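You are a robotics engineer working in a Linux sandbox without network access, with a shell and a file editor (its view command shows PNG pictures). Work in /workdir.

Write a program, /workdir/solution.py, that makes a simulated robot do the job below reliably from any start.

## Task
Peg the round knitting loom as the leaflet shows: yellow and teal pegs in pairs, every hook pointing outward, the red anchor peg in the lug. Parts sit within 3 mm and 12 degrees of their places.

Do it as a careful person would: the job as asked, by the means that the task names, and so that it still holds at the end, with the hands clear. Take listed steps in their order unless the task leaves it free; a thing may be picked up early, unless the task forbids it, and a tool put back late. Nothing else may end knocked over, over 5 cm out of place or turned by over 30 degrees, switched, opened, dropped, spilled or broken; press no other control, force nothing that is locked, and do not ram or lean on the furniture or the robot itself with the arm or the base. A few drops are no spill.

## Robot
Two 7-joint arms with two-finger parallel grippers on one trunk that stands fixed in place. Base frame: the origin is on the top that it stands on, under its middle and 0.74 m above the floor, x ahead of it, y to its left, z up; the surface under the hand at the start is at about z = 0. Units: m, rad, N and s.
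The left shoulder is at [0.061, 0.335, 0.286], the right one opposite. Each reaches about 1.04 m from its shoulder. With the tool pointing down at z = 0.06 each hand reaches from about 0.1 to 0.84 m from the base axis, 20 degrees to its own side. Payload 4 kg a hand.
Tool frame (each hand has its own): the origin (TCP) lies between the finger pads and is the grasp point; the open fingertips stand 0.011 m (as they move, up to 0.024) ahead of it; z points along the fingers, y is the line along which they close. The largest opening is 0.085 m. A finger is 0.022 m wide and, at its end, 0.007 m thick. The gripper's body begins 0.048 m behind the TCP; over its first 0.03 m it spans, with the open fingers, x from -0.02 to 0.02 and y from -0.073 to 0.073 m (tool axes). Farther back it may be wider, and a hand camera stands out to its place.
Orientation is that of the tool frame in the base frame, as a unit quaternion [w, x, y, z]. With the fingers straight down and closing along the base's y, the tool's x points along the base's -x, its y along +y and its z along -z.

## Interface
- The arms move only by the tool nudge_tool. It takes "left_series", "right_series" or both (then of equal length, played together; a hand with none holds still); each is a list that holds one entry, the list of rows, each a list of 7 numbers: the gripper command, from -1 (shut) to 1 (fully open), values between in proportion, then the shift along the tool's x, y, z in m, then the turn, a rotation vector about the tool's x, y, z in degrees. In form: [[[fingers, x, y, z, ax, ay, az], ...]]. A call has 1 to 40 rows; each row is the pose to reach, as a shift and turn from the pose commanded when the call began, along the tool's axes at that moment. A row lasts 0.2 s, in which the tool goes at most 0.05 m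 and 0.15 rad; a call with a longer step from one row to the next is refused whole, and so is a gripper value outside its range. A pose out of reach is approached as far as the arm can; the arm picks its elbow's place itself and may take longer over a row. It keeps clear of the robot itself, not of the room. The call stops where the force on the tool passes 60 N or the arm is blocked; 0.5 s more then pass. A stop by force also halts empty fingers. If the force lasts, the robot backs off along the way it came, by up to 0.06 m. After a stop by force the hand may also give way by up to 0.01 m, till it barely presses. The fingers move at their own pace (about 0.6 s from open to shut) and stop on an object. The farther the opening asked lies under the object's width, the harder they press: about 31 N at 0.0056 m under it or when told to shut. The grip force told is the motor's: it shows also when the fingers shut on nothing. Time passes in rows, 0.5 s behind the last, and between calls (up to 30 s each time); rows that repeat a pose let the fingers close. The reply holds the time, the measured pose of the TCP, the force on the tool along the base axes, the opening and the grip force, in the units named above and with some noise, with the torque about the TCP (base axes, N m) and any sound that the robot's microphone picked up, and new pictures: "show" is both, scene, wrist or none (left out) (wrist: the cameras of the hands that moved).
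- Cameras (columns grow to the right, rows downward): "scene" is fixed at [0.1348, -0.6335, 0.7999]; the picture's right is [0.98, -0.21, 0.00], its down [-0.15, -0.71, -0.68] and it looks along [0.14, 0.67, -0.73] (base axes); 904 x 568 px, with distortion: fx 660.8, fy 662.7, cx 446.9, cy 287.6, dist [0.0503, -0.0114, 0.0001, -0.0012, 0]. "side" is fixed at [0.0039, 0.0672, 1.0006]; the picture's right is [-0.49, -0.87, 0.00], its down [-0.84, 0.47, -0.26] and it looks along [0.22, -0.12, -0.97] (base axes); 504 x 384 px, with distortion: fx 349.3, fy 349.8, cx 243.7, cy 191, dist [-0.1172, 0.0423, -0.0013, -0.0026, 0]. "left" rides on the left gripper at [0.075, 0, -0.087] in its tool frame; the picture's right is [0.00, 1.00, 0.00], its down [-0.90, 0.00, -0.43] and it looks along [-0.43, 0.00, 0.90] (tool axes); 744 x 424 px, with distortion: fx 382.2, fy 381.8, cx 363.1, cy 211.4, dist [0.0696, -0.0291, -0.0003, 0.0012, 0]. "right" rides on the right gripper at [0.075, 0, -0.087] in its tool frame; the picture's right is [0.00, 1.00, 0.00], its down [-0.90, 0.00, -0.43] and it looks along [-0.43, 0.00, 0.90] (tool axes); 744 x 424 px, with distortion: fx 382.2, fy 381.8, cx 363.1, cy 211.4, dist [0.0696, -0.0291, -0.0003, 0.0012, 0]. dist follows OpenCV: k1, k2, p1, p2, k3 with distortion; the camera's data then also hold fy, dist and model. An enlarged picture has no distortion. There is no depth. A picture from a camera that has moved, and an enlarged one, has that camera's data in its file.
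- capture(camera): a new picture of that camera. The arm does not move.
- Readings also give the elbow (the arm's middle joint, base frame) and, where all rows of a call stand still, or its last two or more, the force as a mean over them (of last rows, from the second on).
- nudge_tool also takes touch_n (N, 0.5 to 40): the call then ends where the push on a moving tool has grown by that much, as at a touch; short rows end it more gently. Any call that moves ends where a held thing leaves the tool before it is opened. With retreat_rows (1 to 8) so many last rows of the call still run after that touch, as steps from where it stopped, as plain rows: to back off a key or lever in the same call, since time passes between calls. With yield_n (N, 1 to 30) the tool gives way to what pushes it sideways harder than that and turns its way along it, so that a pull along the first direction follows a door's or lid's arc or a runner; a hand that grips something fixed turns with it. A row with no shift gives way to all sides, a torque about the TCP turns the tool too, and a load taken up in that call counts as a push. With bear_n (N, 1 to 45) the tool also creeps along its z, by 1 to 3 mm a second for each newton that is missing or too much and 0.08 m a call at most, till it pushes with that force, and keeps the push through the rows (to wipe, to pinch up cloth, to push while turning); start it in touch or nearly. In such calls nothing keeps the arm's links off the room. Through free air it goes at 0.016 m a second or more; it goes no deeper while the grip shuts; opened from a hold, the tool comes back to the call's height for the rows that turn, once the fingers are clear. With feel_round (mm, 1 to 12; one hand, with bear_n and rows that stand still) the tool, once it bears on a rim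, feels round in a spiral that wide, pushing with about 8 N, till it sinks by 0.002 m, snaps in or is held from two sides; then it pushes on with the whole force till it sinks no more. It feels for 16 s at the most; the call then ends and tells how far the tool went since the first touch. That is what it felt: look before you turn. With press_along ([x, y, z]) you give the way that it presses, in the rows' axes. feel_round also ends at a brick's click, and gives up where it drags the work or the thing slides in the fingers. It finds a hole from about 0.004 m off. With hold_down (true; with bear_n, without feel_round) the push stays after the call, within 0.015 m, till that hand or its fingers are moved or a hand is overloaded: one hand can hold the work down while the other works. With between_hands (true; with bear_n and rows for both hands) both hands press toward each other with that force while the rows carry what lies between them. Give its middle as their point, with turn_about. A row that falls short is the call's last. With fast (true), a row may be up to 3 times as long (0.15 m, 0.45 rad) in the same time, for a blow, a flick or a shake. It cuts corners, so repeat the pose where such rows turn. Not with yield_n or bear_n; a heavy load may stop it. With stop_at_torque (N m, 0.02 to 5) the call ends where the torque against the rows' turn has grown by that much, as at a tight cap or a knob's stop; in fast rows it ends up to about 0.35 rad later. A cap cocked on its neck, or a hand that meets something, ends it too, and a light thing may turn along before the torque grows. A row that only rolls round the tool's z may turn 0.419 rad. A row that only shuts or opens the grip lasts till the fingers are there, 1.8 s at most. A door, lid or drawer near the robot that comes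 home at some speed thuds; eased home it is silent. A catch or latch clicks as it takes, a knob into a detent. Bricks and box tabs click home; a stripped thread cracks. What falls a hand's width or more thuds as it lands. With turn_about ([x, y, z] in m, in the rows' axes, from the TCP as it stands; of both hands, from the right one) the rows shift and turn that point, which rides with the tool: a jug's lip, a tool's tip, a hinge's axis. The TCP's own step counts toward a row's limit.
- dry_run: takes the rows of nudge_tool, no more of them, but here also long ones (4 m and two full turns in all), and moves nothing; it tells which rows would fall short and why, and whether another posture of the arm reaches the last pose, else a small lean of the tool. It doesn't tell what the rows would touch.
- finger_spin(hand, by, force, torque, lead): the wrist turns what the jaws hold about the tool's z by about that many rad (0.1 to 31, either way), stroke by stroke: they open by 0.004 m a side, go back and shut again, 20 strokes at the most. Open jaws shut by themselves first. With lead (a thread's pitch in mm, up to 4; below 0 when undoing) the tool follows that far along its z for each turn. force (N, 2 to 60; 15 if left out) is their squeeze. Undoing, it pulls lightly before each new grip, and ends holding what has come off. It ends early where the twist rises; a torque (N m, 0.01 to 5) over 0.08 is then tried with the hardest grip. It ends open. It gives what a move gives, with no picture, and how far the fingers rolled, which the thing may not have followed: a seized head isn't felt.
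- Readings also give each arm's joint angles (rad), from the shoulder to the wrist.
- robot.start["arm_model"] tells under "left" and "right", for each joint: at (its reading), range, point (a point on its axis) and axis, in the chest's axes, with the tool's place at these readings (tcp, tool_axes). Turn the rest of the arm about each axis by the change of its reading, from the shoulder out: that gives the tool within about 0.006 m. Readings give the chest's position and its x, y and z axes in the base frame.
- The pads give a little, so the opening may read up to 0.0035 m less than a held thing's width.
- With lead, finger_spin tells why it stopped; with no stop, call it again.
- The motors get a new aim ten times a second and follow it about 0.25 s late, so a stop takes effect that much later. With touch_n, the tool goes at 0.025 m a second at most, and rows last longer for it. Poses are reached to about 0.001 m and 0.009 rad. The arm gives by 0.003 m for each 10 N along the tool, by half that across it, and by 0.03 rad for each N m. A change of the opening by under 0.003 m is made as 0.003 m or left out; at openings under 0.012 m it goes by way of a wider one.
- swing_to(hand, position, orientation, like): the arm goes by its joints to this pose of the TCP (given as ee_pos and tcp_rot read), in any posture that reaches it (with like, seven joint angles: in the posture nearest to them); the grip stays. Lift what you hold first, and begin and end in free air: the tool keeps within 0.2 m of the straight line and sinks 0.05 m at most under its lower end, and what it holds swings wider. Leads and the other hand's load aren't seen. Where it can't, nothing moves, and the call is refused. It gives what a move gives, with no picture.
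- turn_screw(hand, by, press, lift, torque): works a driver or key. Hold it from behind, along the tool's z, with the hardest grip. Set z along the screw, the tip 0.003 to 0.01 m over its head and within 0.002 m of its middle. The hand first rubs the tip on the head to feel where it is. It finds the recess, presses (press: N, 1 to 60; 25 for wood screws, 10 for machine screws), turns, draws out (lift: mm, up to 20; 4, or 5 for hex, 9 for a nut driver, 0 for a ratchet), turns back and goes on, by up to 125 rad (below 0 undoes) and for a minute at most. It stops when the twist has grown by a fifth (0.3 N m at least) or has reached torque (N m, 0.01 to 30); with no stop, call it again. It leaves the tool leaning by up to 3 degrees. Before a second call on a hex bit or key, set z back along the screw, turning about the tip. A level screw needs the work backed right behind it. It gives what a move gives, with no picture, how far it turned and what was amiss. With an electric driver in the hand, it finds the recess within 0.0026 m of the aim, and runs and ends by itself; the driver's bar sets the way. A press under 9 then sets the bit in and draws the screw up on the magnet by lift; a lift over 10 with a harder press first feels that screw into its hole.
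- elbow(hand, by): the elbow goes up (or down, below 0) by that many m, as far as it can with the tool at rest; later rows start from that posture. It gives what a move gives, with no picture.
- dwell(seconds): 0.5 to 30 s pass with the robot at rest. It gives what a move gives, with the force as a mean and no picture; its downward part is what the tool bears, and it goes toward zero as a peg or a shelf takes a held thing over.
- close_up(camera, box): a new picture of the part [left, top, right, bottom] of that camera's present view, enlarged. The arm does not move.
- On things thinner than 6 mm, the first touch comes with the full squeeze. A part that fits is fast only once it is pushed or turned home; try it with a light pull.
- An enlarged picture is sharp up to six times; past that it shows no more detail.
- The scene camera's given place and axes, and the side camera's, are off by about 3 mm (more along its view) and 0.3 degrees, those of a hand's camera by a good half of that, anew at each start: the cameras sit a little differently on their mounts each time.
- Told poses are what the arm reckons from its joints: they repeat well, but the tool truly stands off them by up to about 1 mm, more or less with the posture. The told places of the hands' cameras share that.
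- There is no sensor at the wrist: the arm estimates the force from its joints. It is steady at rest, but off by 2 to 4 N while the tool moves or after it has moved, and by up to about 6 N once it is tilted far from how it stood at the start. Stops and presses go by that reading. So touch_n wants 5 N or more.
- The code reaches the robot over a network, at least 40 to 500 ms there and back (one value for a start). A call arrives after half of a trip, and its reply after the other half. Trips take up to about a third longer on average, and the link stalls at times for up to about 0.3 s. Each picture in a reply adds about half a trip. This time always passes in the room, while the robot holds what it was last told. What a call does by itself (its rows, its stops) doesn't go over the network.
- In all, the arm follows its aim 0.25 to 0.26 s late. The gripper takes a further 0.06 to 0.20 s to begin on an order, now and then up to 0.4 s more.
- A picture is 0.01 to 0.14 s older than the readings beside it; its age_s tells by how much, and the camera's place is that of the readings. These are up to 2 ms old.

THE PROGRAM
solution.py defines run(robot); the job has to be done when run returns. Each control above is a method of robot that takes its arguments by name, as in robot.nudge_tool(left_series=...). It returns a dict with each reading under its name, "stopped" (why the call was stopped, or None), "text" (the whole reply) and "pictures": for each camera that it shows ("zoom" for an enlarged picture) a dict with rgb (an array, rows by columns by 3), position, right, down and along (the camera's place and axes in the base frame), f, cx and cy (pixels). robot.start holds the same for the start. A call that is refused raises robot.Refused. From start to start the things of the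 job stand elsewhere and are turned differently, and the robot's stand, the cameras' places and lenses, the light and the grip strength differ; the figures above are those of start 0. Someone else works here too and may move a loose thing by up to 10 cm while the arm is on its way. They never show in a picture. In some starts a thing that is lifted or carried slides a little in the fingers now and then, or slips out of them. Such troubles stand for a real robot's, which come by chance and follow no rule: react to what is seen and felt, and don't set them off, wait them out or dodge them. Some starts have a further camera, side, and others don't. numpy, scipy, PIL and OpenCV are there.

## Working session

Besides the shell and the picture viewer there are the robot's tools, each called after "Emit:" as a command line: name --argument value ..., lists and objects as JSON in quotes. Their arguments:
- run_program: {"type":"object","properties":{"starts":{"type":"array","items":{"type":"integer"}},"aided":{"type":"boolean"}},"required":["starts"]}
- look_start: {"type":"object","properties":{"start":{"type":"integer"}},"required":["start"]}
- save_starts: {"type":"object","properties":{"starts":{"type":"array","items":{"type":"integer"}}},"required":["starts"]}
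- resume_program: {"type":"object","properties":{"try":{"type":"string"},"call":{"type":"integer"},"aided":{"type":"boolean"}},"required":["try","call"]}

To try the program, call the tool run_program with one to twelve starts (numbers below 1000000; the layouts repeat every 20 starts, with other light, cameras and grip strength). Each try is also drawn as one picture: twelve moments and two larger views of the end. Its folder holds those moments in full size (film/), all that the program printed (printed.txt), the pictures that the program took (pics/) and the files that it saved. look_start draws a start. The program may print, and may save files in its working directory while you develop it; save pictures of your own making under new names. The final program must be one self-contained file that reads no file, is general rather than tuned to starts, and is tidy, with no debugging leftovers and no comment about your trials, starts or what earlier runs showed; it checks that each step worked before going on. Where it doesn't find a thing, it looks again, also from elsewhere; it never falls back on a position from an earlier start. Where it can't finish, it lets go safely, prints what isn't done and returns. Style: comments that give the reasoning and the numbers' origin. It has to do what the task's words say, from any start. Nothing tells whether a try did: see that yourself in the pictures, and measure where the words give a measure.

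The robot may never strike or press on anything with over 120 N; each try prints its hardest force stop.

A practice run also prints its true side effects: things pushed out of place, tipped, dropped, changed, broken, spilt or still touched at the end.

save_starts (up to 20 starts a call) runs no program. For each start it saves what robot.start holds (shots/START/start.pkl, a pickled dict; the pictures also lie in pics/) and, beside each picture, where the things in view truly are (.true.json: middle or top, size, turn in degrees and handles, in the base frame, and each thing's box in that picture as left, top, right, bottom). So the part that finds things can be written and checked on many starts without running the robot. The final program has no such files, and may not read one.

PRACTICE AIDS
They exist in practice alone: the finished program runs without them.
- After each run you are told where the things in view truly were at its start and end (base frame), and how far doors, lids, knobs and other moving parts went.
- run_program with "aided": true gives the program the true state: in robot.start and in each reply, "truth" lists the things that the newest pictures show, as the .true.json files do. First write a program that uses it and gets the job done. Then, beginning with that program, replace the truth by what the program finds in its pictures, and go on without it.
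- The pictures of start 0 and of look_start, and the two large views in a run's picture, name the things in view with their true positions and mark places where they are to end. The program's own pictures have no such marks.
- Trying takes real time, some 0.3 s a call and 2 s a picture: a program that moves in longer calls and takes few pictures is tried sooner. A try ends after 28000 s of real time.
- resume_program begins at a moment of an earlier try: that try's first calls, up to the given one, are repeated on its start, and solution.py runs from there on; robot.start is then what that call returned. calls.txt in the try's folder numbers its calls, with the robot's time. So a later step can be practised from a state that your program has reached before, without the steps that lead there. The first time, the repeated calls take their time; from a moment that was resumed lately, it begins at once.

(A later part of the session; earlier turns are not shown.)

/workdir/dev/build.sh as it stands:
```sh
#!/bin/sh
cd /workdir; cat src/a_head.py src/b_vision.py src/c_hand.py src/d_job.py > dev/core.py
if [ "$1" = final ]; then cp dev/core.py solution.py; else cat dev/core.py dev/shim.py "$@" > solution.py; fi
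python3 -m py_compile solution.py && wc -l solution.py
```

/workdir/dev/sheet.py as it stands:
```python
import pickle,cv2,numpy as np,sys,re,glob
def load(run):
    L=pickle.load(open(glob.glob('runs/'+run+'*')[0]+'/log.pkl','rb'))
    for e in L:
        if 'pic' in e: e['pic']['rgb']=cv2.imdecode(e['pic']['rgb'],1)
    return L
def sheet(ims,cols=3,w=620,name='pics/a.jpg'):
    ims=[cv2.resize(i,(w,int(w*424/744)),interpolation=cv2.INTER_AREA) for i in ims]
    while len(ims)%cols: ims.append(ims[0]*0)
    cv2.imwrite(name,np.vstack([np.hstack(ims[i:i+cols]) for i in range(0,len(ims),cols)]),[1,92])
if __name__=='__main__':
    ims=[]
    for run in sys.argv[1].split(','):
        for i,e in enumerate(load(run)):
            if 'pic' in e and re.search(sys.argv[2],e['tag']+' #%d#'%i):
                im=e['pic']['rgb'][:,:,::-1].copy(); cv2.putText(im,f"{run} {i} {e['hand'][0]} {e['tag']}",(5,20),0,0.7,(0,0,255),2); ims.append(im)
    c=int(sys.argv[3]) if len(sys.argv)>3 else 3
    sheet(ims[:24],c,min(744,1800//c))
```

```bash
cd /workdir && cat src/d_job.py
```

```text
# ----------------------------------------------------------------------------------------- the job

# The fingers open 3.5 mm a side round a peg: enough for its measured place, and less than the
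# room between neighbours on the ring.
SLACK = 7 * MM
# How far short of a grip the hand stops for its last look.
STAND_OFF = 35 * MM
# Wide views as (x, y toward the hand's side, azimuth toward that side). The first two take in all
# that the hand can reach in front of the robot; the others look behind things, from other sides.
STATIONS = [(0.24, 0.2, 0), (0.42, 0.2, 0), (0.32, 0.0, -60), (0.32, 0.35, 50), (0.32, 0.0, 40),
            (0.18, 0.1, -40), (0.32, 0.35, -60)]


def by_shaft(held):
    """Whether a held peg lies across the fingers, instead of hanging from them by its head."""
    return held.pose[2, 2] > -0.7 or held.middle[2] < held.shape.length / 2 - 12 * MM


def backed_off(T, grip, distance):
    """The tool on its way to a grip on the peg at T: out along the peg, or back from across it."""
    if by_shaft(Peg("yellow", inv(grip))) and grip[2, 2] > -0.7:
        return T @ grip @ shift(-Z * distance)
    return T @ shift(Z * distance) @ grip


class Job:
    def __init__(self, robot):
        self.hands = [Hand(robot, name) for name in ("left", "right")]
        self.ring = None
        self.pegs = []                  # those whose place is known, but for one in a hand
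        self.last_seen = None           # where a peg that went missing was before

    # ------------------------------------------------------------------------------ what is known

    def is_home(self, peg, index):
        """Whether a peg sits in this socket, a little more exactly than the 3 mm and 12 degrees asked."""
        colour, socket = SOCKETS[index]
        off = inv(self.ring @ socket) @ peg.pose
        # The anchor is round, so only a loom peg has a way to point.
        angle = tilt(off) if peg.shape is ANCHOR_PEG else norm(turn_of(off))
        return peg.colour == colour and norm(off[:3, 3]) < 2.5 * MM and angle < 10

    def empty(self, colour):
        return [index for index, (wanted, _) in enumerate(SOCKETS)
                if wanted == colour and not any(self.is_home(peg, index) for peg in self.pegs)]

    def loose(self, colour):
        return [peg for peg in self.pegs if peg.colour == colour
                and not any(self.is_home(peg, index) for index in range(len(SOCKETS)))]

    def forget(self, peg):
        self.pegs.remove(peg)
        self.last_seen = peg.middle

    def other(self, hand):
        return self.hands[hand is self.hands[0]]

    def crowding(self, tool, opening, but=None):
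        """A cost that grows as the hand nears something, and is infinite within half a millimetre."""
        lowest = min(apply(tool, corners(box))[:, 2].min() for box in hand_boxes(opening))
        points = np.vstack([apply(self.ring, FURNITURE)]
                           + [peg.surface for peg in self.pegs if peg is not but])
        room = min(lowest, clearance(tool, opening, points[points[:, 2] > lowest - 10 * MM]))
        return np.exp(-room / MM) if room > 0.5 * MM else np.inf

    # ------------------------------------------------------------------------------------ looking

    def go(self, hand, goal):
        """Only one hand works over the board at a time."""
        self.other(hand).park()
        hand.travel(goal)

    def look_from(self, hand, target, azimuth, slant, distance, zoom):
        """A view of the target from this side and angle off plumb, or None if the hand can't get there."""
        tool = pointing_down(azimuth, slant - 25.5)
        tool = shift(target - apply(tool @ MOUNT, Z * distance)) @ tool
        if hand.strain(tool) > 0.5 or (self.ring is not None and self.crowding(tool, OPEN) > 0.001):
            return None
        if not hand.held and hand.opening != OPEN:
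            hand.move(raised(hand.aim))
            hand.set_fingers(OPEN)
        self.go(hand, tool)
        return hand.look(target, zoom)

    def wide_views(self, stations):
        for hand, (x, y, azimuth) in stations:
            view = self.look_from(hand, np.array([x, y * hand.side, MAT]), azimuth * hand.side, 15, 0.4, 1)
            if view:
                yield view

    def close_ring_views(self, hand, middle):
        views = (self.look_from(hand, middle, azimuth * hand.side, 15, 0.24, 1.3) for azimuth in (-70, 0, 70))
        return [view for view in views if view]

    def survey(self):
        """Find the ring, set both cameras right by it, and find the pegs in the racks."""
        wide = []
        for stations in (STATIONS[:2], STATIONS[2:]):
            wide += self.wide_views(itertools.product(self.hands, stations))
            for middle in spot_ring(wide)[:2]:
                rings = [self.calibrate(hand, middle) for hand in self.hands[::-1]]
                if all(ring is not None for ring in rings):
                    self.ring = shift((rings[1] - rings[0])[:3, 3] / 2) @ rings[0]
                    self.pegs = [peg for colour in ("yellow", "teal")
                                 for peg in spot_racked(wide, colour, self.ring)[:6]]
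                    return
        raise Setback("the ring was not found")

    def calibrate(self, hand, middle):
        """Correct a camera's place on its hand, and return the ring's pose (None if it isn't seen).

        A camera that sits off its told place sees the ring off by as much, and that error turns
        with the hand while the ring stays. The ring's known height fixes the rest.
        """
        views = self.close_ring_views(hand, middle)
        rings = measure_ring(views, middle, self.pegs) if len(views) > 1 else None
        if rings is None:
            return None
        terms = np.vstack([np.c_[np.eye(3), -view.camera[:3, :3]] for view in views] + [np.r_[Z, 0, 0, 0] * 10])
        seen = np.concatenate([ring[:3, 3] for ring in rings] + [[RING_TOP * 10]])
        answer = np.linalg.lstsq(terms, seen, rcond=None)[0]
        if np.abs(terms @ answer - seen).max() > 2 * MM:
            return None
        hand.mount = hand.mount @ shift(answer[3:])
        return upright(answer[:3], heading(sum(ring[:, 0] for ring in rings)))

    def search(self, colour):
        """Look round, first where it was last seen, for one more peg of this colour."""
        stations = list(itertools.product(self.hands, STATIONS))
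        if self.last_seen is not None:
            x, y, _ = self.last_seen
            stations.sort(key=lambda station: station[0].side * y < 0)
            hand = stations[0][0]
            stations.insert(0, (hand, (x, y * hand.side, 0)))
        tried = []
        for view in self.wide_views(stations):
            for guess in spot_strays(view, colour, self.ring, self.pegs)[:3]:
                # A place gets a second chance, with the other hand, before it counts as no peg.
                before = sum(norm(guess - place) < 0.03 for place in tried)
                if before < 2:
                    tried.append(guess)
                    peg = self.examine(colour, guess, self.hands[(guess[1] < 0) != before])
                    if peg:
                        self.pegs.append(peg)
                        return True
        return False

    def examine(self, colour, guess, hand):
        """Measure a peg from three sides, steeply enough to see past the ring and the racks."""
        ahead, views = heading(guess - hand.pivots[0]), []
        for side in (-75, 0, 75, 40, -40):
            view = len(views) < 3 and self.look_from(hand, guess, ahead + side, 35, 0.27, 2)
            if view:
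                views.append(view)
        return measure_stray(views, colour, guess, self.ring, self.pegs) if len(views) > 1 else None

    # ----------------------------------------------------------------------------------- planning

    def seats(self, index):
        """The poses of a peg that is home in this socket. The anchor fits either way round."""
        colour, socket = SOCKETS[index]
        return [self.ring @ socket @ turn(Z * yaw) for yaw in ((0, 180) if colour == "red" else (0,))]

    def seat_cost(self, hand, seat, grip, shape, but=None):
        tool = seat @ grip
        cost = hand.strain(tool)
        if cost < np.inf:
            cost += hand.strain(raised(tool)) + self.crowding(tool, shape.width + SLACK, but)
        return cost

    def best_seat(self, hand, colour, grip, but=None):
        """(cost, socket's index, seat) for the empty socket that suits this grip best."""
        return min(((self.seat_cost(hand, seat, grip, SHAPES[colour], but), index, seat)
                    for index in self.empty(colour) for seat in self.seats(index)), key=lambda s: s[0])

    def pick_cost(self, hand, peg, grip):
        tool, before = peg.pose @ grip, backed_off(peg.pose, grip, STAND_OFF)
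        # A tool more than 45 degrees off plumb would bring the forearm down among the things.
        if tool[2, 2] > -0.7:
            return np.inf
        cost = self.crowding(tool, peg.shape.width + SLACK, peg)
        for part in (lambda: hand.strain(tool), lambda: hand.strain(raised(before)),
                     lambda: self.crowding(before, peg.shape.width + SLACK, peg)):
            cost += part() if cost < np.inf else 0
        # Reaching across in front of the other arm is allowed, but not liked.
        return cost + ramp(-hand.side * tool[1, 3], 0.05, 0.25)

    def plan_standing(self, colour, pegs):
        """Which hand takes which standing peg, by which grip and to which socket; or None.

        All of them are matched to the sockets at once, since the sockets that are hard for one
        arm have to be left to the pegs on the other side.
        """
        shape, sockets = SHAPES[colour], self.empty(colour)
        for grips in (head_grips(shape)[:3 if shape is LOOM_PEG else None], head_grips(shape)):
            ways = list(itertools.product(self.hands, grips))
            picks = np.array([[self.pick_cost(hand, peg, grip) for hand, grip in ways] for peg in pegs])
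            seats = np.array([[min(self.seat_cost(hand, seat, grip, shape, pegs[0]) for seat in self.seats(index))
                               for hand, grip in ways] for index in sockets])
            liking = np.tile(np.arange(len(grips)) % 9, 2) * 0.03
            costs = picks[:, None] + seats + liking
            pairs = [(i, j, ways[costs[i, j].argmin()])
                     for i, j in zip(*linear_sum_assignment(np.minimum(costs.min(2), 100)))
                     if costs[i, j].min() < np.inf]
            if pairs:
                # The hand that is out goes on, to spare a change of arms.
                i, j, (hand, grip) = min(pairs, key=lambda pair: np.allclose(pair[2][0].aim, pair[2][0].rest))
                return hand, pegs[i], grip, sockets[j]
        return None

    def plan_lying(self, peg):
        """The hand and the grip on the shaft for a fallen peg; or None.

        A grip that the other hand can take the peg from is best. Failing that any will do, and
        the peg is laid down again where there is more room.
        """
        grips = shaft_grips(peg)
        options = sorted(((self.pick_cost(hand, peg, grip) + 1.5 * rank / len(grips) + 3 * (1 + (peg.pose @ grip)[2, 2]), hand, grip)
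                          for rank, grip in enumerate(grips) for hand in self.hands), key=lambda o: o[0])
        options = [option for option in options[:12] if option[0] < np.inf]
        for _, hand, grip in options:
            if self.plan_hand_over(hand, Peg(peg.colour, inv(grip)), peg):
                return hand, peg, grip, None
        return (options[0][1], peg, options[0][2], None) if options else None

    def plan_hand_over(self, giver, held, but=None):
        """The giver's pose and the taker's grip for passing a peg on head first; or None."""
        taker, shape = self.other(giver), held.shape
        body = np.vstack([np.array(list(itertools.product(
            *(np.linspace(a, b, int((b - a) / 0.005) + 2) for a, b in box.T)))) for box in hand_boxes(OPEN / 4)])
        # The peg is held out in front of the robot, its head slanting up toward the taker.
        shown = [shift([0.36, 0, 0.24]) @ turn(Z * azimuth * taker.side) @ turn(Y * slope)
                 @ inv(frame(held.pose[:3, 2], Z)) for azimuth in (90, 60, 120, 30) for slope in (45, 30, 60)]
        shown = [(giver.strain(tool), tool) for tool in shown]
        options = []
        for rank, grip in enumerate(head_grips(shape)):
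            room = min(clearance(backed_off(held.pose, grip, distance), shape.width + SLACK, body)
                       for distance in (0, STAND_OFF))
            if room < 2 * MM:
                continue
            cost = self.best_seat(taker, held.colour, grip, but)[0] + np.exp(-room / (3 * MM)) + 0.03 * (rank % 9)
            for strain, tool in shown:
                if cost + strain < np.inf:
                    reach = sum(taker.strain(tool @ backed_off(held.pose, grip, distance)) for distance in (0, 0.1))
                    options.append((cost + strain + reach, tool, grip))
        cost, tool, grip = min(options, key=lambda option: option[0], default=(np.inf, None, None))
        return (tool, grip) if cost < np.inf else None

    # ------------------------------------------------------------------------------------- acting

    def take(self, hand, peg, grip):
        """From the stand-off, go in and shut the fingers on a peg."""
        goal = peg.pose @ grip
        try:
            hand.move(backed_off(peg.pose, grip, STAND_OFF - 5 * MM), goal, step=0.01, touch_n=12)
        except Setback:
            # Fingertips that meet the mat beside a lying peg are as deep as they need be.
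            if norm(hand.pose[:3, 3] - goal[:3, 3]) > 2.5 * MM:
                raise
        reached = hand.pose
        hand.set_fingers(SHUT)
        if not hand.grips:
            hand.set_fingers(peg.shape.width + SLACK)
            raise Setback(f"the fingers shut on no {peg.colour} peg")
        hand.held = Peg(peg.colour, inv(reached) @ peg.pose)

    def pick(self, hand, peg, grip):
        """Look at a peg once more from close by, since it may have been moved, and lift it."""
        self.other(hand).park()
        if hand.opening != peg.shape.width + SLACK:
            hand.move(raised(hand.aim), opening=peg.shape.width + SLACK)
        hand.travel(backed_off(peg.pose, grip, STAND_OFF))
        view, expected = hand.look(peg.middle, 2.2), peg.pose
        support = remeasure([view], peg)
        if peg.sunk:
            turned = Peg(peg.colour, expected @ turn(Z * 180), sunk=True)
            if remeasure([view], turned) > max(support + 0.05, 0.6):
                peg.pose = turned.pose
                raise Setback(f"a {peg.colour} peg's hook points the other way")
        self.forget(peg)
        if support < 0.55:
            raise Setback(f"a {peg.colour} peg is not where it was seen")
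        self.take(hand, peg, grip)
        hand.move(shift(Z * 20 * MM) @ hand.aim, step=0.007)

    def see_held(self, hand, sunk=False):
        """Measure the peg in the fingers, and return the view."""
        view = hand.look(apply(hand.pose @ hand.held.pose, Z * 22 * MM), 2)
        T, support = measure_held(view, hand.held, sunk)
        if support < 0.55 or not hand.grips:
            raise Setback(f"the {hand.held.colour} peg can't be made out in the fingers")
        hand.held.pose = T
        return view

    def see_ring(self, view):
        """The ring's pose in a view, which shares the arm's small errors with the held peg's."""
        held = view.hand.held
        mask = view.without(self.pegs + ([Peg(held.colour, view.tool @ held.pose)] if held else []))
        ring, support = fit([view], RING, self.ring, [1.5, 1.5, 0.7, 0.05, 0.05, 0.5], masks=[mask])
        if support < 0.55:
            raise Setback("the ring is not where it was seen")
        return ring

    def insert(self, hand, index):
        """Carry a peg that is held by its head to its socket, and let go once it is home."""
        held, shape = hand.held, hand.held.shape

        def chosen():
            grip = inv(held.pose)
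            options = [(self.seat_cost(hand, seat, grip, shape), index, seat) for seat in self.seats(index)] if index is not None else []
            cost, _, seat = min(options, key=lambda s: s[0], default=(np.inf, None, None))
            return seat if cost < np.inf else None

        def over(seat, height):
            return shift(Z * height) @ seat @ inv(held.pose)

        if chosen() is None:
            index = self.best_seat(hand, held.colour, inv(held.pose))[1]
        if chosen() is None:
            return self.set_aside(hand)
        self.go(hand, raised(over(chosen(), 0)))
        self.see_held(hand)
        if chosen() is None:
            return
        # One view tells least how far off the tip is along its line of sight, so further tries
        # go a little nearer and farther. The chamfers take in about 2 mm.
        for nudge in (0, 0, 1.5, -1.5, 3, -3):
            seat = chosen()
            if seat is None:
                break
            hand.move(over(seat, shape.TENON + 8 * MM))
            view = self.see_held(hand)
            seat = shift(view.tool[:3, 0] * [1, 1, 0] * nudge * MM) @ self.see_ring(view) @ inv(self.ring) @ seat
            if chosen() is not None and self.push_home(hand, seat):
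                return self.let_go(hand, seat)
            hand.move(shift(Z * (shape.TENON + 8 * MM)) @ hand.pose, step=0.008)
        self.set_aside(hand)

    def push_home(self, hand, seat):
        """Lower the tenon into its socket. The arm gives 3 mm for each 10 N, so a block shows as a lag."""
        goal = seat @ inv(hand.held.pose)
        lag = hand.aim[:3, 3] - hand.pose[:3, 3]

        def lowered(height, step):
            hand.move(shift(Z * height + lag) @ goal, step=step, give=15 * MM)
            return hand.pose[2, 3] - goal[2, 3]

        lowered(PegShape.TENON + 4 * MM, 0.01)
        # Six mm into the socket, a tip that stands on the rim bears some 20 N, and no more.
        if lowered(8 * MM, 0.002) > 11.5 * MM or lowered(-3 * MM, 0.003) > 3 * MM:
            return False
        hand.move(shift(Z * 2.5 * MM) @ hand.aim, give=15 * MM)
        # A peg that slid up in the fingers would feel the same, so it also has to be seen down there.
        self.see_held(hand, sunk=True)
        return (inv(seat) @ hand.pose @ hand.held.pose)[2, 3] < 5 * MM

    def let_go(self, hand, seat):
        """Open, rise, and see how the peg sits."""
        peg = Peg(hand.held.colour, seat, sunk=True)
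        self.release(hand, Z)
        view = hand.look(peg.middle, 2)
        ring = self.see_ring(view)
        T, support = fit([view], peg.shape, seat, [0.5, 0.5, 3, 1.5, 1.5, 4], peg.colour, sunk=True)
        if support < 0.55:
            raise Setback(f"the {peg.colour} peg does not stand in its socket")
        peg.pose = self.ring @ inv(ring) @ T
        self.pegs.append(peg)

    def release(self, hand, way):
        self.last_seen = hand.pose[:3, 3]
        held, hand.held = hand.held, None
        hand.set_fingers(held.shape.width + SLACK)
        hand.move(shift(way * STAND_OFF) @ hand.aim, step=0.012)

    def hand_over(self, giver):
        """Pass a peg that is held by its shaft to the other hand, which takes its head."""
        taker, held = self.other(giver), giver.held
        giver.move(raised(giver.aim))
        self.see_held(giver)
        plan = self.plan_hand_over(giver, held)
        if plan is None:
            return self.set_aside(giver)
        tool, grip = plan
        self.go(giver, tool)
        self.see_held(giver)
        peg = Peg(held.colour, giver.pose @ held.pose)
        taker.set_fingers(peg.shape.width + SLACK)
        taker.travel(backed_off(peg.pose, grip, 0.1))
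        try:
            taker.move(backed_off(peg.pose, grip, STAND_OFF))
            if remeasure([taker.look(peg.middle, 2.2)], peg) < 0.5:
                raise Setback(f"the {peg.colour} peg can't be made out in the other hand")
            self.take(taker, peg, grip)
            self.release(giver, -giver.aim[:3, 2])
        finally:
            taker.move(backed_off(peg.pose, grip, 0.1))
        giver.park()
        self.see_held(taker)

    def set_aside(self, hand):
        """Put a held peg down on free mat, standing or lying as it is held, for a fresh start."""
        held = hand.held
        axis, side = (X, -Z) if by_shaft(held) else (Z, X)
        level = frame(axis, side) @ inv(frame(held.pose[:3, 2], Z if by_shaft(held) else X))
        points = np.vstack([apply(self.ring, FURNITURE)] + [peg.surface for peg in self.pegs])
        points = points[points[:, 2] > MAT + MM]
        options = []
        for y, yaw in itertools.product(np.arange(-0.3, 0.31, 0.05), (0, 180, 90, 270)):
            spot = apply(self.ring, np.array([0.135, y, MAT - RING_TOP]))
            tool = turn(Z * yaw) @ level
            body = apply(tool, held.surface)
            tool = shift(spot - np.r_[body[:, :2].mean(0), body[:, 2].min()]) @ tool
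            room = norm(points[:, :2] - spot[:2], axis=1).min()
            options.append((hand.strain(tool) + self.crowding(shift(Z * 2 * MM) @ tool, OPEN / 3) + np.exp(-room / 0.03)
                            + norm(spot - hand.aim[:3, 3]), tool))
        tool = min(options, key=lambda option: option[0])[1]
        self.go(hand, shift(Z * 10 * MM) @ tool)
        # The last millimetre past the mat makes sure that the peg rests on it before it is let go.
        hand.move(shift(-Z * MM) @ tool, step=0.003, give=15 * MM)
        self.release(hand, Z)

    # ------------------------------------------------------------------------------- the whole job

    def step(self, colour):
        """Bring one peg of this colour a step nearer home. Returns False if nothing more can be done."""
        for hand in self.hands:
            if hand.held:
                self.hand_over(hand) if by_shaft(hand.held) else self.insert(hand, None)
                return True
        if len(self.loose(colour)) < len(self.empty(colour)) and self.search(colour):
            return True
        loose = self.loose(colour)
        fallen = [peg for peg in loose if tilt(peg.pose) > 12]
        # A fallen peg comes first, as it may lie in the way of the others.
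        plans = itertools.chain(
            (self.plan_standing(colour, [peg]) or self.plan_lying(peg) for peg in fallen),
            (self.plan_standing(colour, pegs) for pegs in [[p for p in loose if p not in fallen]] if pegs))
        plan = next(filter(None, plans), None)
        if plan is None:
            return False
        hand, peg, grip, index = plan
        self.pick(hand, peg, grip)
        if index is not None:
            self.insert(hand, index)
        return True

    def regroup(self):
        """After a setback, get the hands straight up and out of the things, and note what they hold."""
        for hand in self.hands:
            if hand.aim[2, 3] < TRAVEL_HEIGHT - 5 * MM or hand.held:
                where = hand.pose[:3, 3]
                try:
                    hand.move(raised(hand.aim), step=0.02)
                except Setback as setback:
                    print("While lifting the hand:", setback)
                if hand.held and not hand.grips:
                    hand.held, self.last_seen = None, where

    def inspect(self):
        """Look at the whole ring from three sides, and forget any peg that isn't seen in its place."""
        hand = min(self.hands, key=lambda hand: np.allclose(hand.aim, hand.rest))
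        views = [self.look_from(hand, self.ring[:3, 3] + Z * 0.02, azimuth * hand.side, 25, 0.27, 1.3) for azimuth in (70, 0, -70)]
        views = [view for view in views if view]
        for peg in list(self.pegs):
            others = [other for other in self.pegs if other is not peg]
            if remeasure(views, peg, [view.without(others) for view in views]) < 0.45:
                self.forget(peg)

    def work(self):
        """Do the leaflet's steps in their order. A setback is reported, and the work goes on from what is then seen."""
        steps = 0
        inspected, given_up = False, set()
        # Thirteen pegs take thirteen steps, and a fallen peg takes four more.
        while steps < 60:
            steps += 1
            try:
                if self.ring is None:
                    self.survey()
                colour = next((colour for colour in SHAPES if self.empty(colour) and colour not in given_up), None)
                if colour:
                    inspected = False
                    if not self.step(colour):
                        given_up.add(colour)
                elif inspected:
                    return
                else:
                    self.inspect()
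                    inspected = True
            except Setback as setback:
                print("Setback:", setback)
                self.regroup()

    def finish(self):
        """Put down whatever is still held, take the hands away, and tell what isn't done."""
        for hand in self.hands:
            try:
                if hand.held:
                    self.set_aside(hand)
                hand.park()
            except Setback as setback:
                print("While clearing the hands:", setback)
        if self.ring is None:
            print("Not done: the ring was not found, and no peg is set.")
            return
        missing = [f"{len(self.empty(colour))} {colour}" for colour in SHAPES if self.empty(colour)]
        print(f"Not done: {', '.join(missing)} not set." if missing else "Done: all 13 pegs are seen in their sockets.")


def run(robot):
    job = Job(robot)
    try:
        job.work()
    finally:
        job.finish()
```

```bash
cd /workdir && dev/build.sh && ls runs
```

```text
1330 solution.py
002_start0
003_start0
004_start0
005_start0
006_start1
006_start6
007_start1
007_start2
007_start3
007_start4
007_start5
007_start7
007_start8
007_start9
008_start0
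```

Emit:
run_program --starts '[0]' --aided true

```text
start 0: the program ran to its end; ended at 514 s after 278 calls; force stops 0; side effects: none; picture: runs/009_start0/film.png
truly, at the start (base frame, m): loom peg middle [0.24, -0.25, 0.042], turned -90.0 degrees; loom peg middle [0.24, 0.145, 0.042], turned -90.0 degrees; loom peg middle [0.31, 0.145, 0.042], turned -90.0 degrees; loom peg middle [0.31, -0.205, 0.042], turned -90.0 degrees; loom peg middle [0.31, 0.235, 0.042], turned -90.0 degrees; loom peg middle [0.31, -0.25, 0.042], turned -90.0 degrees; loom peg middle [0.24, 0.19, 0.042], turned -90.0 degrees; loom peg middle [0.24, -0.205, 0.042], turned -90.0 degrees; loom peg middle [0.31, -0.295, 0.042], turned -90.0 degrees; loom peg middle [0.24, 0.235, 0.042], turned -90.0 degrees; loom peg middle [0.24, -0.295, 0.042], turned -90.0 degrees; loom peg middle [0.31, 0.19, 0.042], turned -90.0 degrees; anchor peg middle [0.443, -0.259, 0.03], turned 86.0 degrees; knitting loom leaflet middle [0.635, -0.03, 0.133], turned -90.0 degrees; loom project board middle [0.357, -0.03, 0.014], turned -90.0 degrees; loom ring middle [0.298, -0.03, 0.02], turned -90.0 degrees
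truly, at the end (base frame, m): loom peg middle [0.359, -0.077, 0.046], turned 46.0 degrees; loom peg middle [0.329, 0.034, 0.046], turned 165.0 degrees; loom peg middle [0.265, 0.017, 0.046], turned -135.0 degrees; loom peg middle [0.295, -0.094, 0.046], turned -17.0 degrees; loom peg middle [0.376, -0.047, 0.046], turned 75.0 degrees; loom peg middle [0.295, 0.034, 0.046], turned -165.0 degrees; loom peg middle [0.376, -0.013, 0.046], turned 106.0 degrees; loom peg middle [0.359, 0.017, 0.046], turned 136.0 degrees; loom peg middle [0.265, -0.077, 0.046], turned -44.0 degrees; loom peg middle [0.248, -0.047, 0.046], turned -73.0 degrees; loom peg middle [0.329, -0.094, 0.046], turned 13.0 degrees; loom peg middle [0.248, -0.013, 0.046], turned -105.0 degrees; anchor peg middle [0.443, -0.259, 0.03], turned 86.0 degrees; red jumper middle [0.183, -0.699, 0.028], its own corners (two of the hem, then the upper outer ends) [[0.192, -0.606, 0.005], [0.236, -0.811, 0.002], [0.173, -0.72, 0.001], [0.161, -0.707, 0.001]], the middle of its top edge [0.255, -0.723, 0.002], 15% lying open
Setback: a yellow peg's hook points the other way
Setback: a teal peg's hook points the other way
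Setback: a teal peg's hook points the other way
Not done: 1 red not set.
try: job.work()
         ~~~~~~~~^^
  File "solution.py", line 1243, in work
    if not self.step(colour):
           ~~~~~~~~~^^^^^^^^
  File "solution.py", line 1191, in step
    if len(self.loose(colour)) < len(self.empty(colour)) and self.search(colour):
                                                             ~~~~~~~~~~~^^^^^^^^
  File "solution.py", line 903, in search
    peg = self.examine(colour, guess, self.hands[(guess[1] < 0) != before])
                                      ~~~~~~~~~~^^^^^^^^^^^^^^^^^^^^^^^^^^
TypeError: list indices must be integers or slices, not numpy.bool
```

```bash
cd /workdir && head -120 runs/009_start0/notes.txt
```

```text
calib right [311.4 -30.2  31.    0. ] [ 0.6 -0.8  0.1]
calib left [311.6 -29.3  31.    0.2] [-0.3  1.3  2.1]
survey [('y', 0, 266, 180), ('y', -70, 265, 180), ('y', -70, 175, 180), ('y', 0, -266, 179), ('y', -70, -220, 0), ('y', 0, -221, 180), ('t', 0, 220, 180), ('t', -69, 220, 179), ('t', 0, 175, 179), ('t', -2, -175, 1), ('t', -72, -175, 0), ('t', -70, -265, -178)]
plan 0.2s ('left', 'yellow', array([311.6, 235.7,  41.9]), 'grip', array([ 0.,  0., 58.]), 25, 180, 'socket', 5) t=68
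  #10 remeasure yellow 0.95 [ 0.4  0.5  0.1  0.1  0.  -2.7] truth-est [ 0.9 -0.4  0. ] tilt 0/0 yaw 2
  #10 remeasure yellow 0.92 [-0.  -0.5  0.3 -0.1 -0.9  1.6] truth-est [-3.1 -0.4 -0.2] tilt 0/0 yaw -1
  #11 held 0.95 [-1.2 -0.2  1.5  0.1  1.1  2.8] w 12.8 truth-est [-0.1 -0.3 -1.8] tilt 0/1 yaw 0
  #12 held 0.93 [-0.3  0.1  0.1  0.2  0.6  0.2] w 12.8 truth-est [ 0.8 -0.4 -1.8] tilt 1/0 yaw 0
  ring [ 0.9  0.1  0.4 -0.  -0.   0.1]
  #13 held 0.93 [-1.9  0.4 -0.4  0.3  3.5 -4.6] w 12.8 truth-est [-0.1 -0.2 -1.3] tilt 1/3 yaw 4
  push True lag [-0.1 -0.   1.7]
  ring [1.  0.4 0.6 0.  0.  0.1]
  seated [-0.7 -0.7 -0.6  0.1  0.   0.8] truth-est [0.6 0.1 0.2] tilt 0/0 yaw 0
plan 0.1s ('left', 'yellow', array([241.9, 235.6,  41.9]), 'grip', array([ 0.,  0., 58.]), 25, 180, 'socket', 0) t=108
  #15 remeasure yellow 1.00 [ 0.4  0.2 -0.2 -0.1 -0.   0.3] truth-est [ 0.6 -0.4  0.2] tilt 0/0 yaw 0
  #15 remeasure yellow 0.92 [-0.  -0.2 -0.   0.1 -1.   1.3] truth-est [-3.4 -0.4  0. ] tilt 0/1 yaw -1
  #16 held 0.97 [-0.9  0.1  1.5  0.4  0.7 -0.4] w 12.8 truth-est [-0.9 -1.  -1.3] tilt 1/0 yaw 0
  #17 held 0.98 [-0.9 -0.1  0.9 -0.2  0.3 -2.2] w 12.8 truth-est [-1.4 -1.1 -1.9] tilt 1/0 yaw 2
  ring [0.  0.4 0.4 0.  0.  0.1]
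  #18 held 0.97 [-1.2 -0.1 -0.1 -0.2  2.1 -6.5] w 12.8 truth-est [-1.2 -0.9 -1.9] tilt 0/2 yaw 8
  push True lag [ 1.1 -0.1  2.3]
  ring [ 0.1  0.3  0.5  0.  -0.   0.1]
  seated [ 0.3  0.2 -0.6 -0.1 -0.2  1.6] truth-est [ 0.4 -0.1  0.2] tilt 0/0 yaw 0
plan 0.1s ('left', 'yellow', array([241.8, 145.6,  41.7]), 'grip', array([ 0.,  0., 58.]), 25, 180, 'socket', 8) t=138
  #20 remeasure yellow 1.00 [ 0.5 -0.1  0.1 -0.1  0.2  0.2] truth-est [ 0.8 -0.6  0.2] tilt 0/0 yaw 0
  #20 remeasure yellow 0.92 [-0.3  0.1  0.1  0.1 -1.2  1. ] truth-est [-3.  -0.6  0.1] tilt 0/1 yaw 0
  #21 held 0.95 [-0.2  0.4  1.2  0.4 -0.7 -0.3] w 12.8 truth-est [-0.2  0.2 -1.1] tilt 1/0 yaw 0
  #22 held 0.95 [ 0.1  0.1 -0.1  0.2 -1.   0.7] w 12.8 truth-est [ 0.4  0.1 -0.6] tilt 0/1 yaw 0
  ring [ 1.1  0.6  0.5  0.  -0.   0. ]
  #23 held 0.93 [ 0.2 -0.  -0.  -0.1  0.  -1.5] w 12.8 truth-est [ 0.3  0.6 -1.3] tilt 1/0 yaw 1
  push True lag [ 0.1 -0.3  0.9]
  ring [1.  0.8 0.7 0.  0.  0.2]
  seated [-1.1  0.6  0.2 -0.1 -0.7  0. ] truth-est [ 0.4  0.6 -0.7] tilt 0/0 yaw 0
plan 0.1s ('left', 'yellow', array([ 241.3, -250.2,   42.1]), 'grip', array([ 0.,  0., 58.]), 0, 180, 'socket', 9) t=166
  #25 remeasure yellow 0.83 [ 1.9  0.6  0.1  0.  -1.4 -6.1] truth-est [-4.6 -0.2 -0.2] tilt 0/1 yaw 5
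  #25 remeasure yellow 1.00 [-1.6 -0.6  0.3 -0.   0.5  0.1] truth-est [-0.6 -0.4 -0.3] tilt 0/0 yaw 0
## Setback: a yellow peg's hook points the other way
plan 0.1s ('right', 'yellow', array([ 312. , -295.6,   42.1]), 'grip', array([ 0.,  0., 58.]), 25, 180, 'socket', 1) t=176
  #26 remeasure yellow 0.97 [-0.2 -0.4  0.6  0.2 -0.3  1. ] truth-est [-0.3  0.1 -0.7] tilt 0/0 yaw 0
  #26 remeasure yellow 0.89 [ 0.4  0.4  0.5 -0.2 -0.7  0.5] truth-est [-4.1  0.1 -0.7] tilt 0/0 yaw 0
  #27 held 0.95 [ 0.2 -0.1 -0.   0.1 -1.5  2.4] w 12.8 truth-est [-0.8 -0.9 -1.2] tilt 0/1 yaw -2
  #28 held 0.92 [ 0.2 -0.2 -0.2 -0.5  0.4 -3.6] w 12.8 truth-est [-0.2 -0.8 -0.7] tilt 2/0 yaw 1
  ring [ 0.2 -0.4  0.1 -0.  -0.  -0. ]
  #29 held 0.91 [-0.   0.2  0.9  0.5 -2.5  3.5] w 12.8 truth-est [-1.3 -1.4 -1.5] tilt 1/2 yaw -2
  push True lag [ 0.1 -0.1  0.9]
  ring [ 0.2 -0.1  0.7  0.   0.   0.1]
  seated [ 0.3 -0.3 -0.9 -0.1  0.4  1. ] truth-est [0.5 0.1 0.9] tilt 0/0 yaw 0
plan 0.1s ('right', 'yellow', array([ 242.7, -249.6,   42.4]), 'grip', array([ 0.,  0., 58.]), 25, 180, 'socket', 4) t=181
  #31 remeasure yellow 1.00 [ 1.6  0.5 -0.8  0.1 -0.2 -1.1] truth-est [0.8 0.  0.5] tilt 0/0 yaw 0
  #31 remeasure yellow 0.92 [-1.1 -0.5 -0.5 -0.1 -1.   2. ] truth-est [-3.1 -0.   0.2] tilt 0/1 yaw -2
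  #32 held 0.98 [-1.2  0.2  2.   0.2  0.1 -0.3] w 12.8 truth-est [ 1.6 -0.9 -0.8] tilt 0/0 yaw 1
  #33 held 0.98 [-0.4  0.   0.2  0.   0.2 -0. ] w 12.8 truth-est [ 2.4 -0.9 -1.2] tilt 0/0 yaw 0
  ring [-0.4  0.1 -0.  -0.  -0.   0.2]
  #34 held 0.97 [-0.7  0.1  0.1  0.2  0.3  0.9] w 12.8 truth-est [ 1.7 -1.9 -1.6] tilt 0/0 yaw 0
  push True lag [-0.6  0.7  2. ]
  ring [-0.4  0.2  0.3  0.   0.   0.1]
  seated [ 0.6  0.1 -0.1  0.1 -0.3  1.7] truth-est [ 0.6 -0.5  0.1] tilt 0/0 yaw 0
plan 0.0s ('right', 'yellow', array([ 311.2, -250.3,   42.1]), 'grip', array([ 0.,  0., 58.]), 12, 180, 'socket', 9) t=181
  #36 remeasure yellow 1.00 [-1.  -0.1  0.5  0.   0.1 -0.1] truth-est [-0.1  0.2 -0.6] tilt 0/0 yaw 0
  #36 remeasure yellow 0.88 [ 1.2  0.1  0.4 -0.  -1.1 -0.8] truth-est [-3.9  0.2 -0.6] tilt 0/1 yaw 0
  #37 held 0.90 [-2.7  0.3  3.9  0.2  3.4  3.5] w 12.8 truth-est [ 1.2  2.2 -4. ] tilt 0/3 yaw -3
  #38 held 0.82 [ 3.7 -0.5 -4.5 -0.7 -3.1 -4.3] w 12.8 truth-est [1.1 1.  0.1] tilt 4/3 yaw 0
  ring [-0.8 -1.   0.6  0.   0.  -0.1]
  #39 held 0.84 [-0.7  0.2  1.1  0.6 -1.1  0.7] w 12.8 truth-est [ 0.6  1.7 -1.1] tilt 1/1 yaw 0
  push True lag [0.2 0.2 0.1]
  ring [-0.9 -0.8  0.4  0.  -0.  -0. ]
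  seated [ 0.7 -0.8 -1.3  0.1  0.3  0.4] truth-est [ 0.6 -0.   0.7] tilt 0/0 yaw 0
plan 0.2s ('right', 'teal', array([ 309.3, -204.9,   42. ]), 'grip', array([ 0.,  0., 58.]), 0, 180, 'socket', 11) t=181
  #41 remeasure teal 0.65 [ 2.1  0.4 -0.4  0.2 -1.2 -2.8] truth-est [-2.8 -0.4  0.4] tilt 0/1 yaw 1
  #41 remeasure teal 0.83 [-1.9 -0.5 -0.3 -0.3  0.4 -0.5] truth-est [ 1.1 -0.5  0.4] tilt 0/0 yaw 0
## Setback: a teal peg's hook points the other way
plan 0.2s ('right', 'teal', array([ 311. , -204.5,   41.7]), 'grip', array([ 0.,  0., 58.]), 25, 180, 'socket', 2) t=181
  #42 remeasure teal 0.78 [-0.7  0.6 -0.1  0.2 -0.  -0.6] truth-est [0.3 0.1 0.5] tilt 0/0 yaw 0
  #42 remeasure teal 0.75 [ 1.  -0.7 -0.  -0.2 -0.7 -1.8] truth-est [-3.6  0.1  0.3] tilt 0/1 yaw 1
  #43 held 0.89 [-0.1  0.5  1.3  0.1 -0.4  2.9] w 12.8 truth-est [-0.2 -1.4 -0.1] tilt 1/0 yaw -2
  #44 held 0.91 [-0.7  0.2  0.8  0.5  0.3 -0.7] w 12.8 truth-est [-0.3 -0.9 -1.8] tilt 0/0 yaw -1
  ring [ 0.2 -0.1  0.1 -0.  -0.  -0.1]
  #45 held 0.90 [-1.3  0.1  0.3 -0.1  1.3  3.2] w 12.8 truth-est [-0.5 -1.5 -1.8] tilt 1/1 yaw -5
  push True lag [0.4 0.4 2. ]
  ring [ 0.5  0.1  0.5 -0.  -0.  -0.1]
  seated [ 0.4  0.1 -0.8 -0.   0.8 -1.2] truth-est [0.6 0.5 0.8] tilt 0/0 yaw 0
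plan 0.1s ('right', 'teal', array([ 241.8, -294.8,   42.1]), 'grip', array([ 0.,  0., 58.]), 25, 180, 'socket', 3) t=181
  #47 remeasure teal 0.91 [ 0.7  0.4 -0.6  0.2  0.2 -2. ] truth-est [1.1 0.1 0.5] tilt 0/0 yaw 0
  #47 remeasure teal 0.82 [-0.5 -0.4 -0.5 -0.3 -1.2 -1.9] truth-est [-2.7  0.1  0.3] tilt 0/1 yaw 0
  #48 held 0.94 [-0.4  0.7  0.2  0.4  0.1  0.7] w 12.8 truth-est [ 0.3 -0.5  0.4] tilt 1/0 yaw 0
  #49 held 0.96 [-0.4 -0.   0.4 -0.2 -0.4  1.5] w 12.8 truth-est [ 0.5 -0.4  0.4] tilt 1/0 yaw -2
  ring [ 0.1  0.1  0.  -0.   0.   0.1]
  #50 held 0.96 [-0.3 -0.1  0.4 -0.2 -0.5 -1.5] w 12.8 truth-est [ 0.2 -1.2 -0.7] tilt 0/0 yaw 0
  push True lag [-0.1 -0.6  0. ]
  ring [ 0.2  0.1  0.4 -0.   0.   0. ]
  seated [ 0.5 -0.2 -1.1 -0.1  0.7 -2.1] truth-est [0.2 0.3 1.1] tilt 0/0 yaw 0
plan 0.1s ('left', 'teal', array([311.7, 190.6,  41.8]), 'grip', array([ 0.,  0., 58.]), 25, 180, 'socket', 11) t=181
  #52 remeasure teal 0.75 [ 0.6 -0.1  0.1  0.   0.4 -0.2] truth-est [ 1.1 -0.8  0.1] tilt 0/0 yaw 0
  #52 remeasure teal 0.71 [-0.3  0.2  0.2  0.  -1.3  0.1] truth-est [-2.8 -0.8 -0.1] tilt 0/1 yaw 0
  #53 held 0.61 [-0.5 -0.4  0.3 -0.8  4.6 -2.6] w 12.8 truth-est [ 1.8 -0.7  0.2] tilt 1/4 yaw 3
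  #54 held 0.71 [ 1.5  0.1 -1.2  0.8 -2.1 -0.1] w 12.8 truth-est [ 2.1 -1.5  0.5] tilt 5/2 yaw 3
  ring [0.1 0.6 0.4 0.  0.  0.2]
  #55 held 0.83 [-1.6  0.   2.3  0.1 -5.3  4.2] w 12.8 truth-est [-1.7 -0.1 -1. ] tilt 3/5 yaw -1
  push True lag [-1.6  0.4 -0.7]
  ring [0.5 0.7 0.4 0.  0.  0.2]
  seated [ 0.1  0.3 -0.4 -0.   0.2 -0.6] truth-est [ 0.5 -0.5  0. ] tilt 0/0 yaw 0
plan 0.1s ('left', 'teal', array([242.2, 190.6,  42. ]), 'grip', array([ 0.,  0., 58.]), 25, 180, 'socket', 6) t=382
  #57 remeasure teal 0.77 [ 1.1 -0.1  0.1 -0.1  0.1  0.7] truth-est [ 1.  -0.7 -0.1] tilt 0/0 yaw 0
  #57 remeasure teal 0.68 [-0.8  0.1  0.2  0.  -1.1 -0.8] truth-est [-2.9 -0.7 -0.1] tilt 0/1 yaw 1
  #58 held 0.96 [-1.3  0.5  1.2  0.4  1.3  1.1] w 12.8 truth-est [ 0.6 -1.  -0.9] tilt 0/1 yaw -1
  #59 held 0.90 [-2.1  0.3  0.1  0.4  3.1  1.3] w 12.8 truth-est [ 0.2 -0.6 -1.8] tilt 1/3 yaw 0
  ring [ 1.   0.8  0.2  0.  -0.  -0. ]
  #60 held 0.93 [-1.1  0.4 -0.8  0.7  1.4 -2.4] w 12.8 truth-est [-0.3 -0.2 -0.9] tilt 1/1 yaw 3
  push True lag [-0.5 -0.4  1.9]
  ring [ 1.2  0.4  0.5  0.  -0.   0. ]
  seated [-1.  -0.6 -0.4 -0.1  0.1  0.4] truth-est [ 0.5 -0.3  0.1] tilt 0/0 yaw 0
plan 0.1s ('left', 'teal', array([311.3, 145.4,  41.7]), 'grip', array([ 0.,  0., 58.]), 25, 180, 'socket', 10) t=414
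  #62 remeasure teal 0.84 [ 0.1 -0.2  0.3  0.1  0.5  1. ] truth-est [ 1.1 -0.6  0. ] tilt 0/0 yaw 0
  #62 remeasure teal 0.76 [ 0.2  0.2  0.4  0.  -1.4  0.7] truth-est [-2.8 -0.6 -0.1] tilt 0/1 yaw 0
  #63 held 0.80 [-2.3 -0.2  2.1 -0.2  1.4 -2.2] w 12.8 truth-est [-1.   0.5 -2.3] tilt 0/1 yaw 1
  #64 held 0.86 [ 0.4  0.1 -0.4  0.4 -0.8  2.2] w 12.8 truth-est [-0.8  0.4 -2. ] tilt 2/0 yaw 0
  ring [ 1.1  1.   0.2  0.  -0.   0.5]
  #65 held 0.97 [-0.5 -0.   0.5 -0.1 -1.3  0.7] w 12.8 truth-est [-1.6  1.1 -2.5] tilt 1/1 yaw -1
  push True lag [ 0.4 -0.2  1.7]
  ring [ 0.9  0.7  0.7  0.  -0.   0.5]
```

View /workdir/runs/009_start0/film.png

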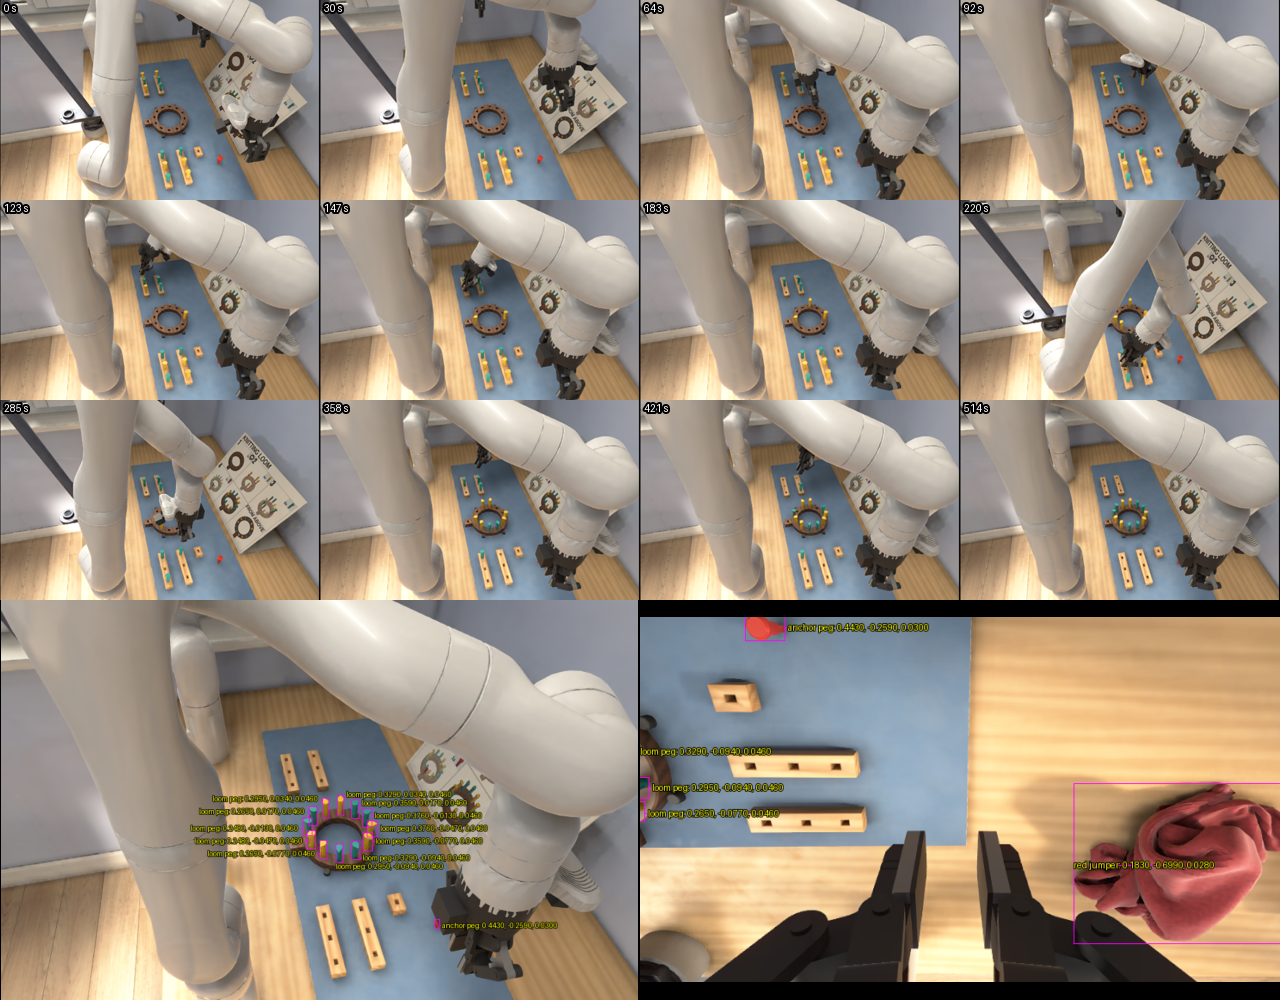

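```bash
cd /workdir && python3 dev/sheet.py 009_start0 '#(37|38|39|41|42|52|53|54|55)#' 3; cat dev/off.py
```

```text
import sys,glob,pickle,time,types
sys.path.insert(0,'dev')
from sheet import load,sheet
for _f in ('a_head','b_vision'): exec(compile(open(f'src/{_f}.py').read(),_f,'exec'))
np.set_printoptions(precision=2,suppress=True,linewidth=200)
class FH:
    def __init__(s): s.mount=MOUNT.copy()
def mk(e,H,told=False):
    p=dict(e['pic']); h=H[e['hand']]
    if 'dist' in p:
        K=np.array([[p['f'],0,p['cx']],[0,p['fy'],p['cy']],[0,0,1]]); K2=K.copy(); K2[1,1]=p['f']
        p['rgb']=cv2.undistort(p['rgb'],K,p['dist'],None,K2)
    h.pose=pose(Rotation.from_matrix(np.c_[p['right'],p['down'],p['along']]).as_matrix(),p['position'])@inv(MOUNT) if told else e['pose']
    h.width=float(e['width']); return View(h,p)
def ringtruth(L): 
    r=[np.array(t['centre']) for e in L for t in e.get('truth') or [] if t['name']=='loom ring'][0]+[.014,0,0]; r[2]=.031; return r
def img(v): return (v.rgb[:,:,::-1]*255).astype('u1').copy()
def draw(im,v,shape,T,sunk=False,col=(0,255,0)):
    for u,w in v.project(apply(T,shape.outline(v,T,sunk)[0])):
        if abs(u)<2000 and abs(w)<2000: cv2.circle(im,(int(u*16),int(w*16)),10,col,-1,cv2.LINE_AA,4)
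    return im
RUNS=[r[5:] for r in sorted(glob.glob('runs/00[67]_*'))]
def calibrated(L):
    H={'left':FH(),'right':FH()}; r=ringtruth(L)
    for n,h in H.items():
        A=[];b=[]
        for e in L:
            if e['tag']=='ring' and e['hand']==n:
                v=mk(e,H); T,s=fit([v],RING,shift(r),[3,3,3,.05,.05,.3]); T,s=fit([v],RING,T,[1,1,2,.05,.05,.3])
                A.append(np.c_[np.eye(3),-v.camera[:3,:3]]); b.append(T[:3,3])
        A.append([[0,0,1,0,0,0]]); b.append([RING_TOP])
        x=np.linalg.lstsq(np.vstack(A),np.concatenate(b),rcond=None)[0]
        h.mount=h.mount@shift(x[3:]); h.ring=x[:3]
    return H,r
COL={'Y':'yellow','T':'teal','R':'red'}
```

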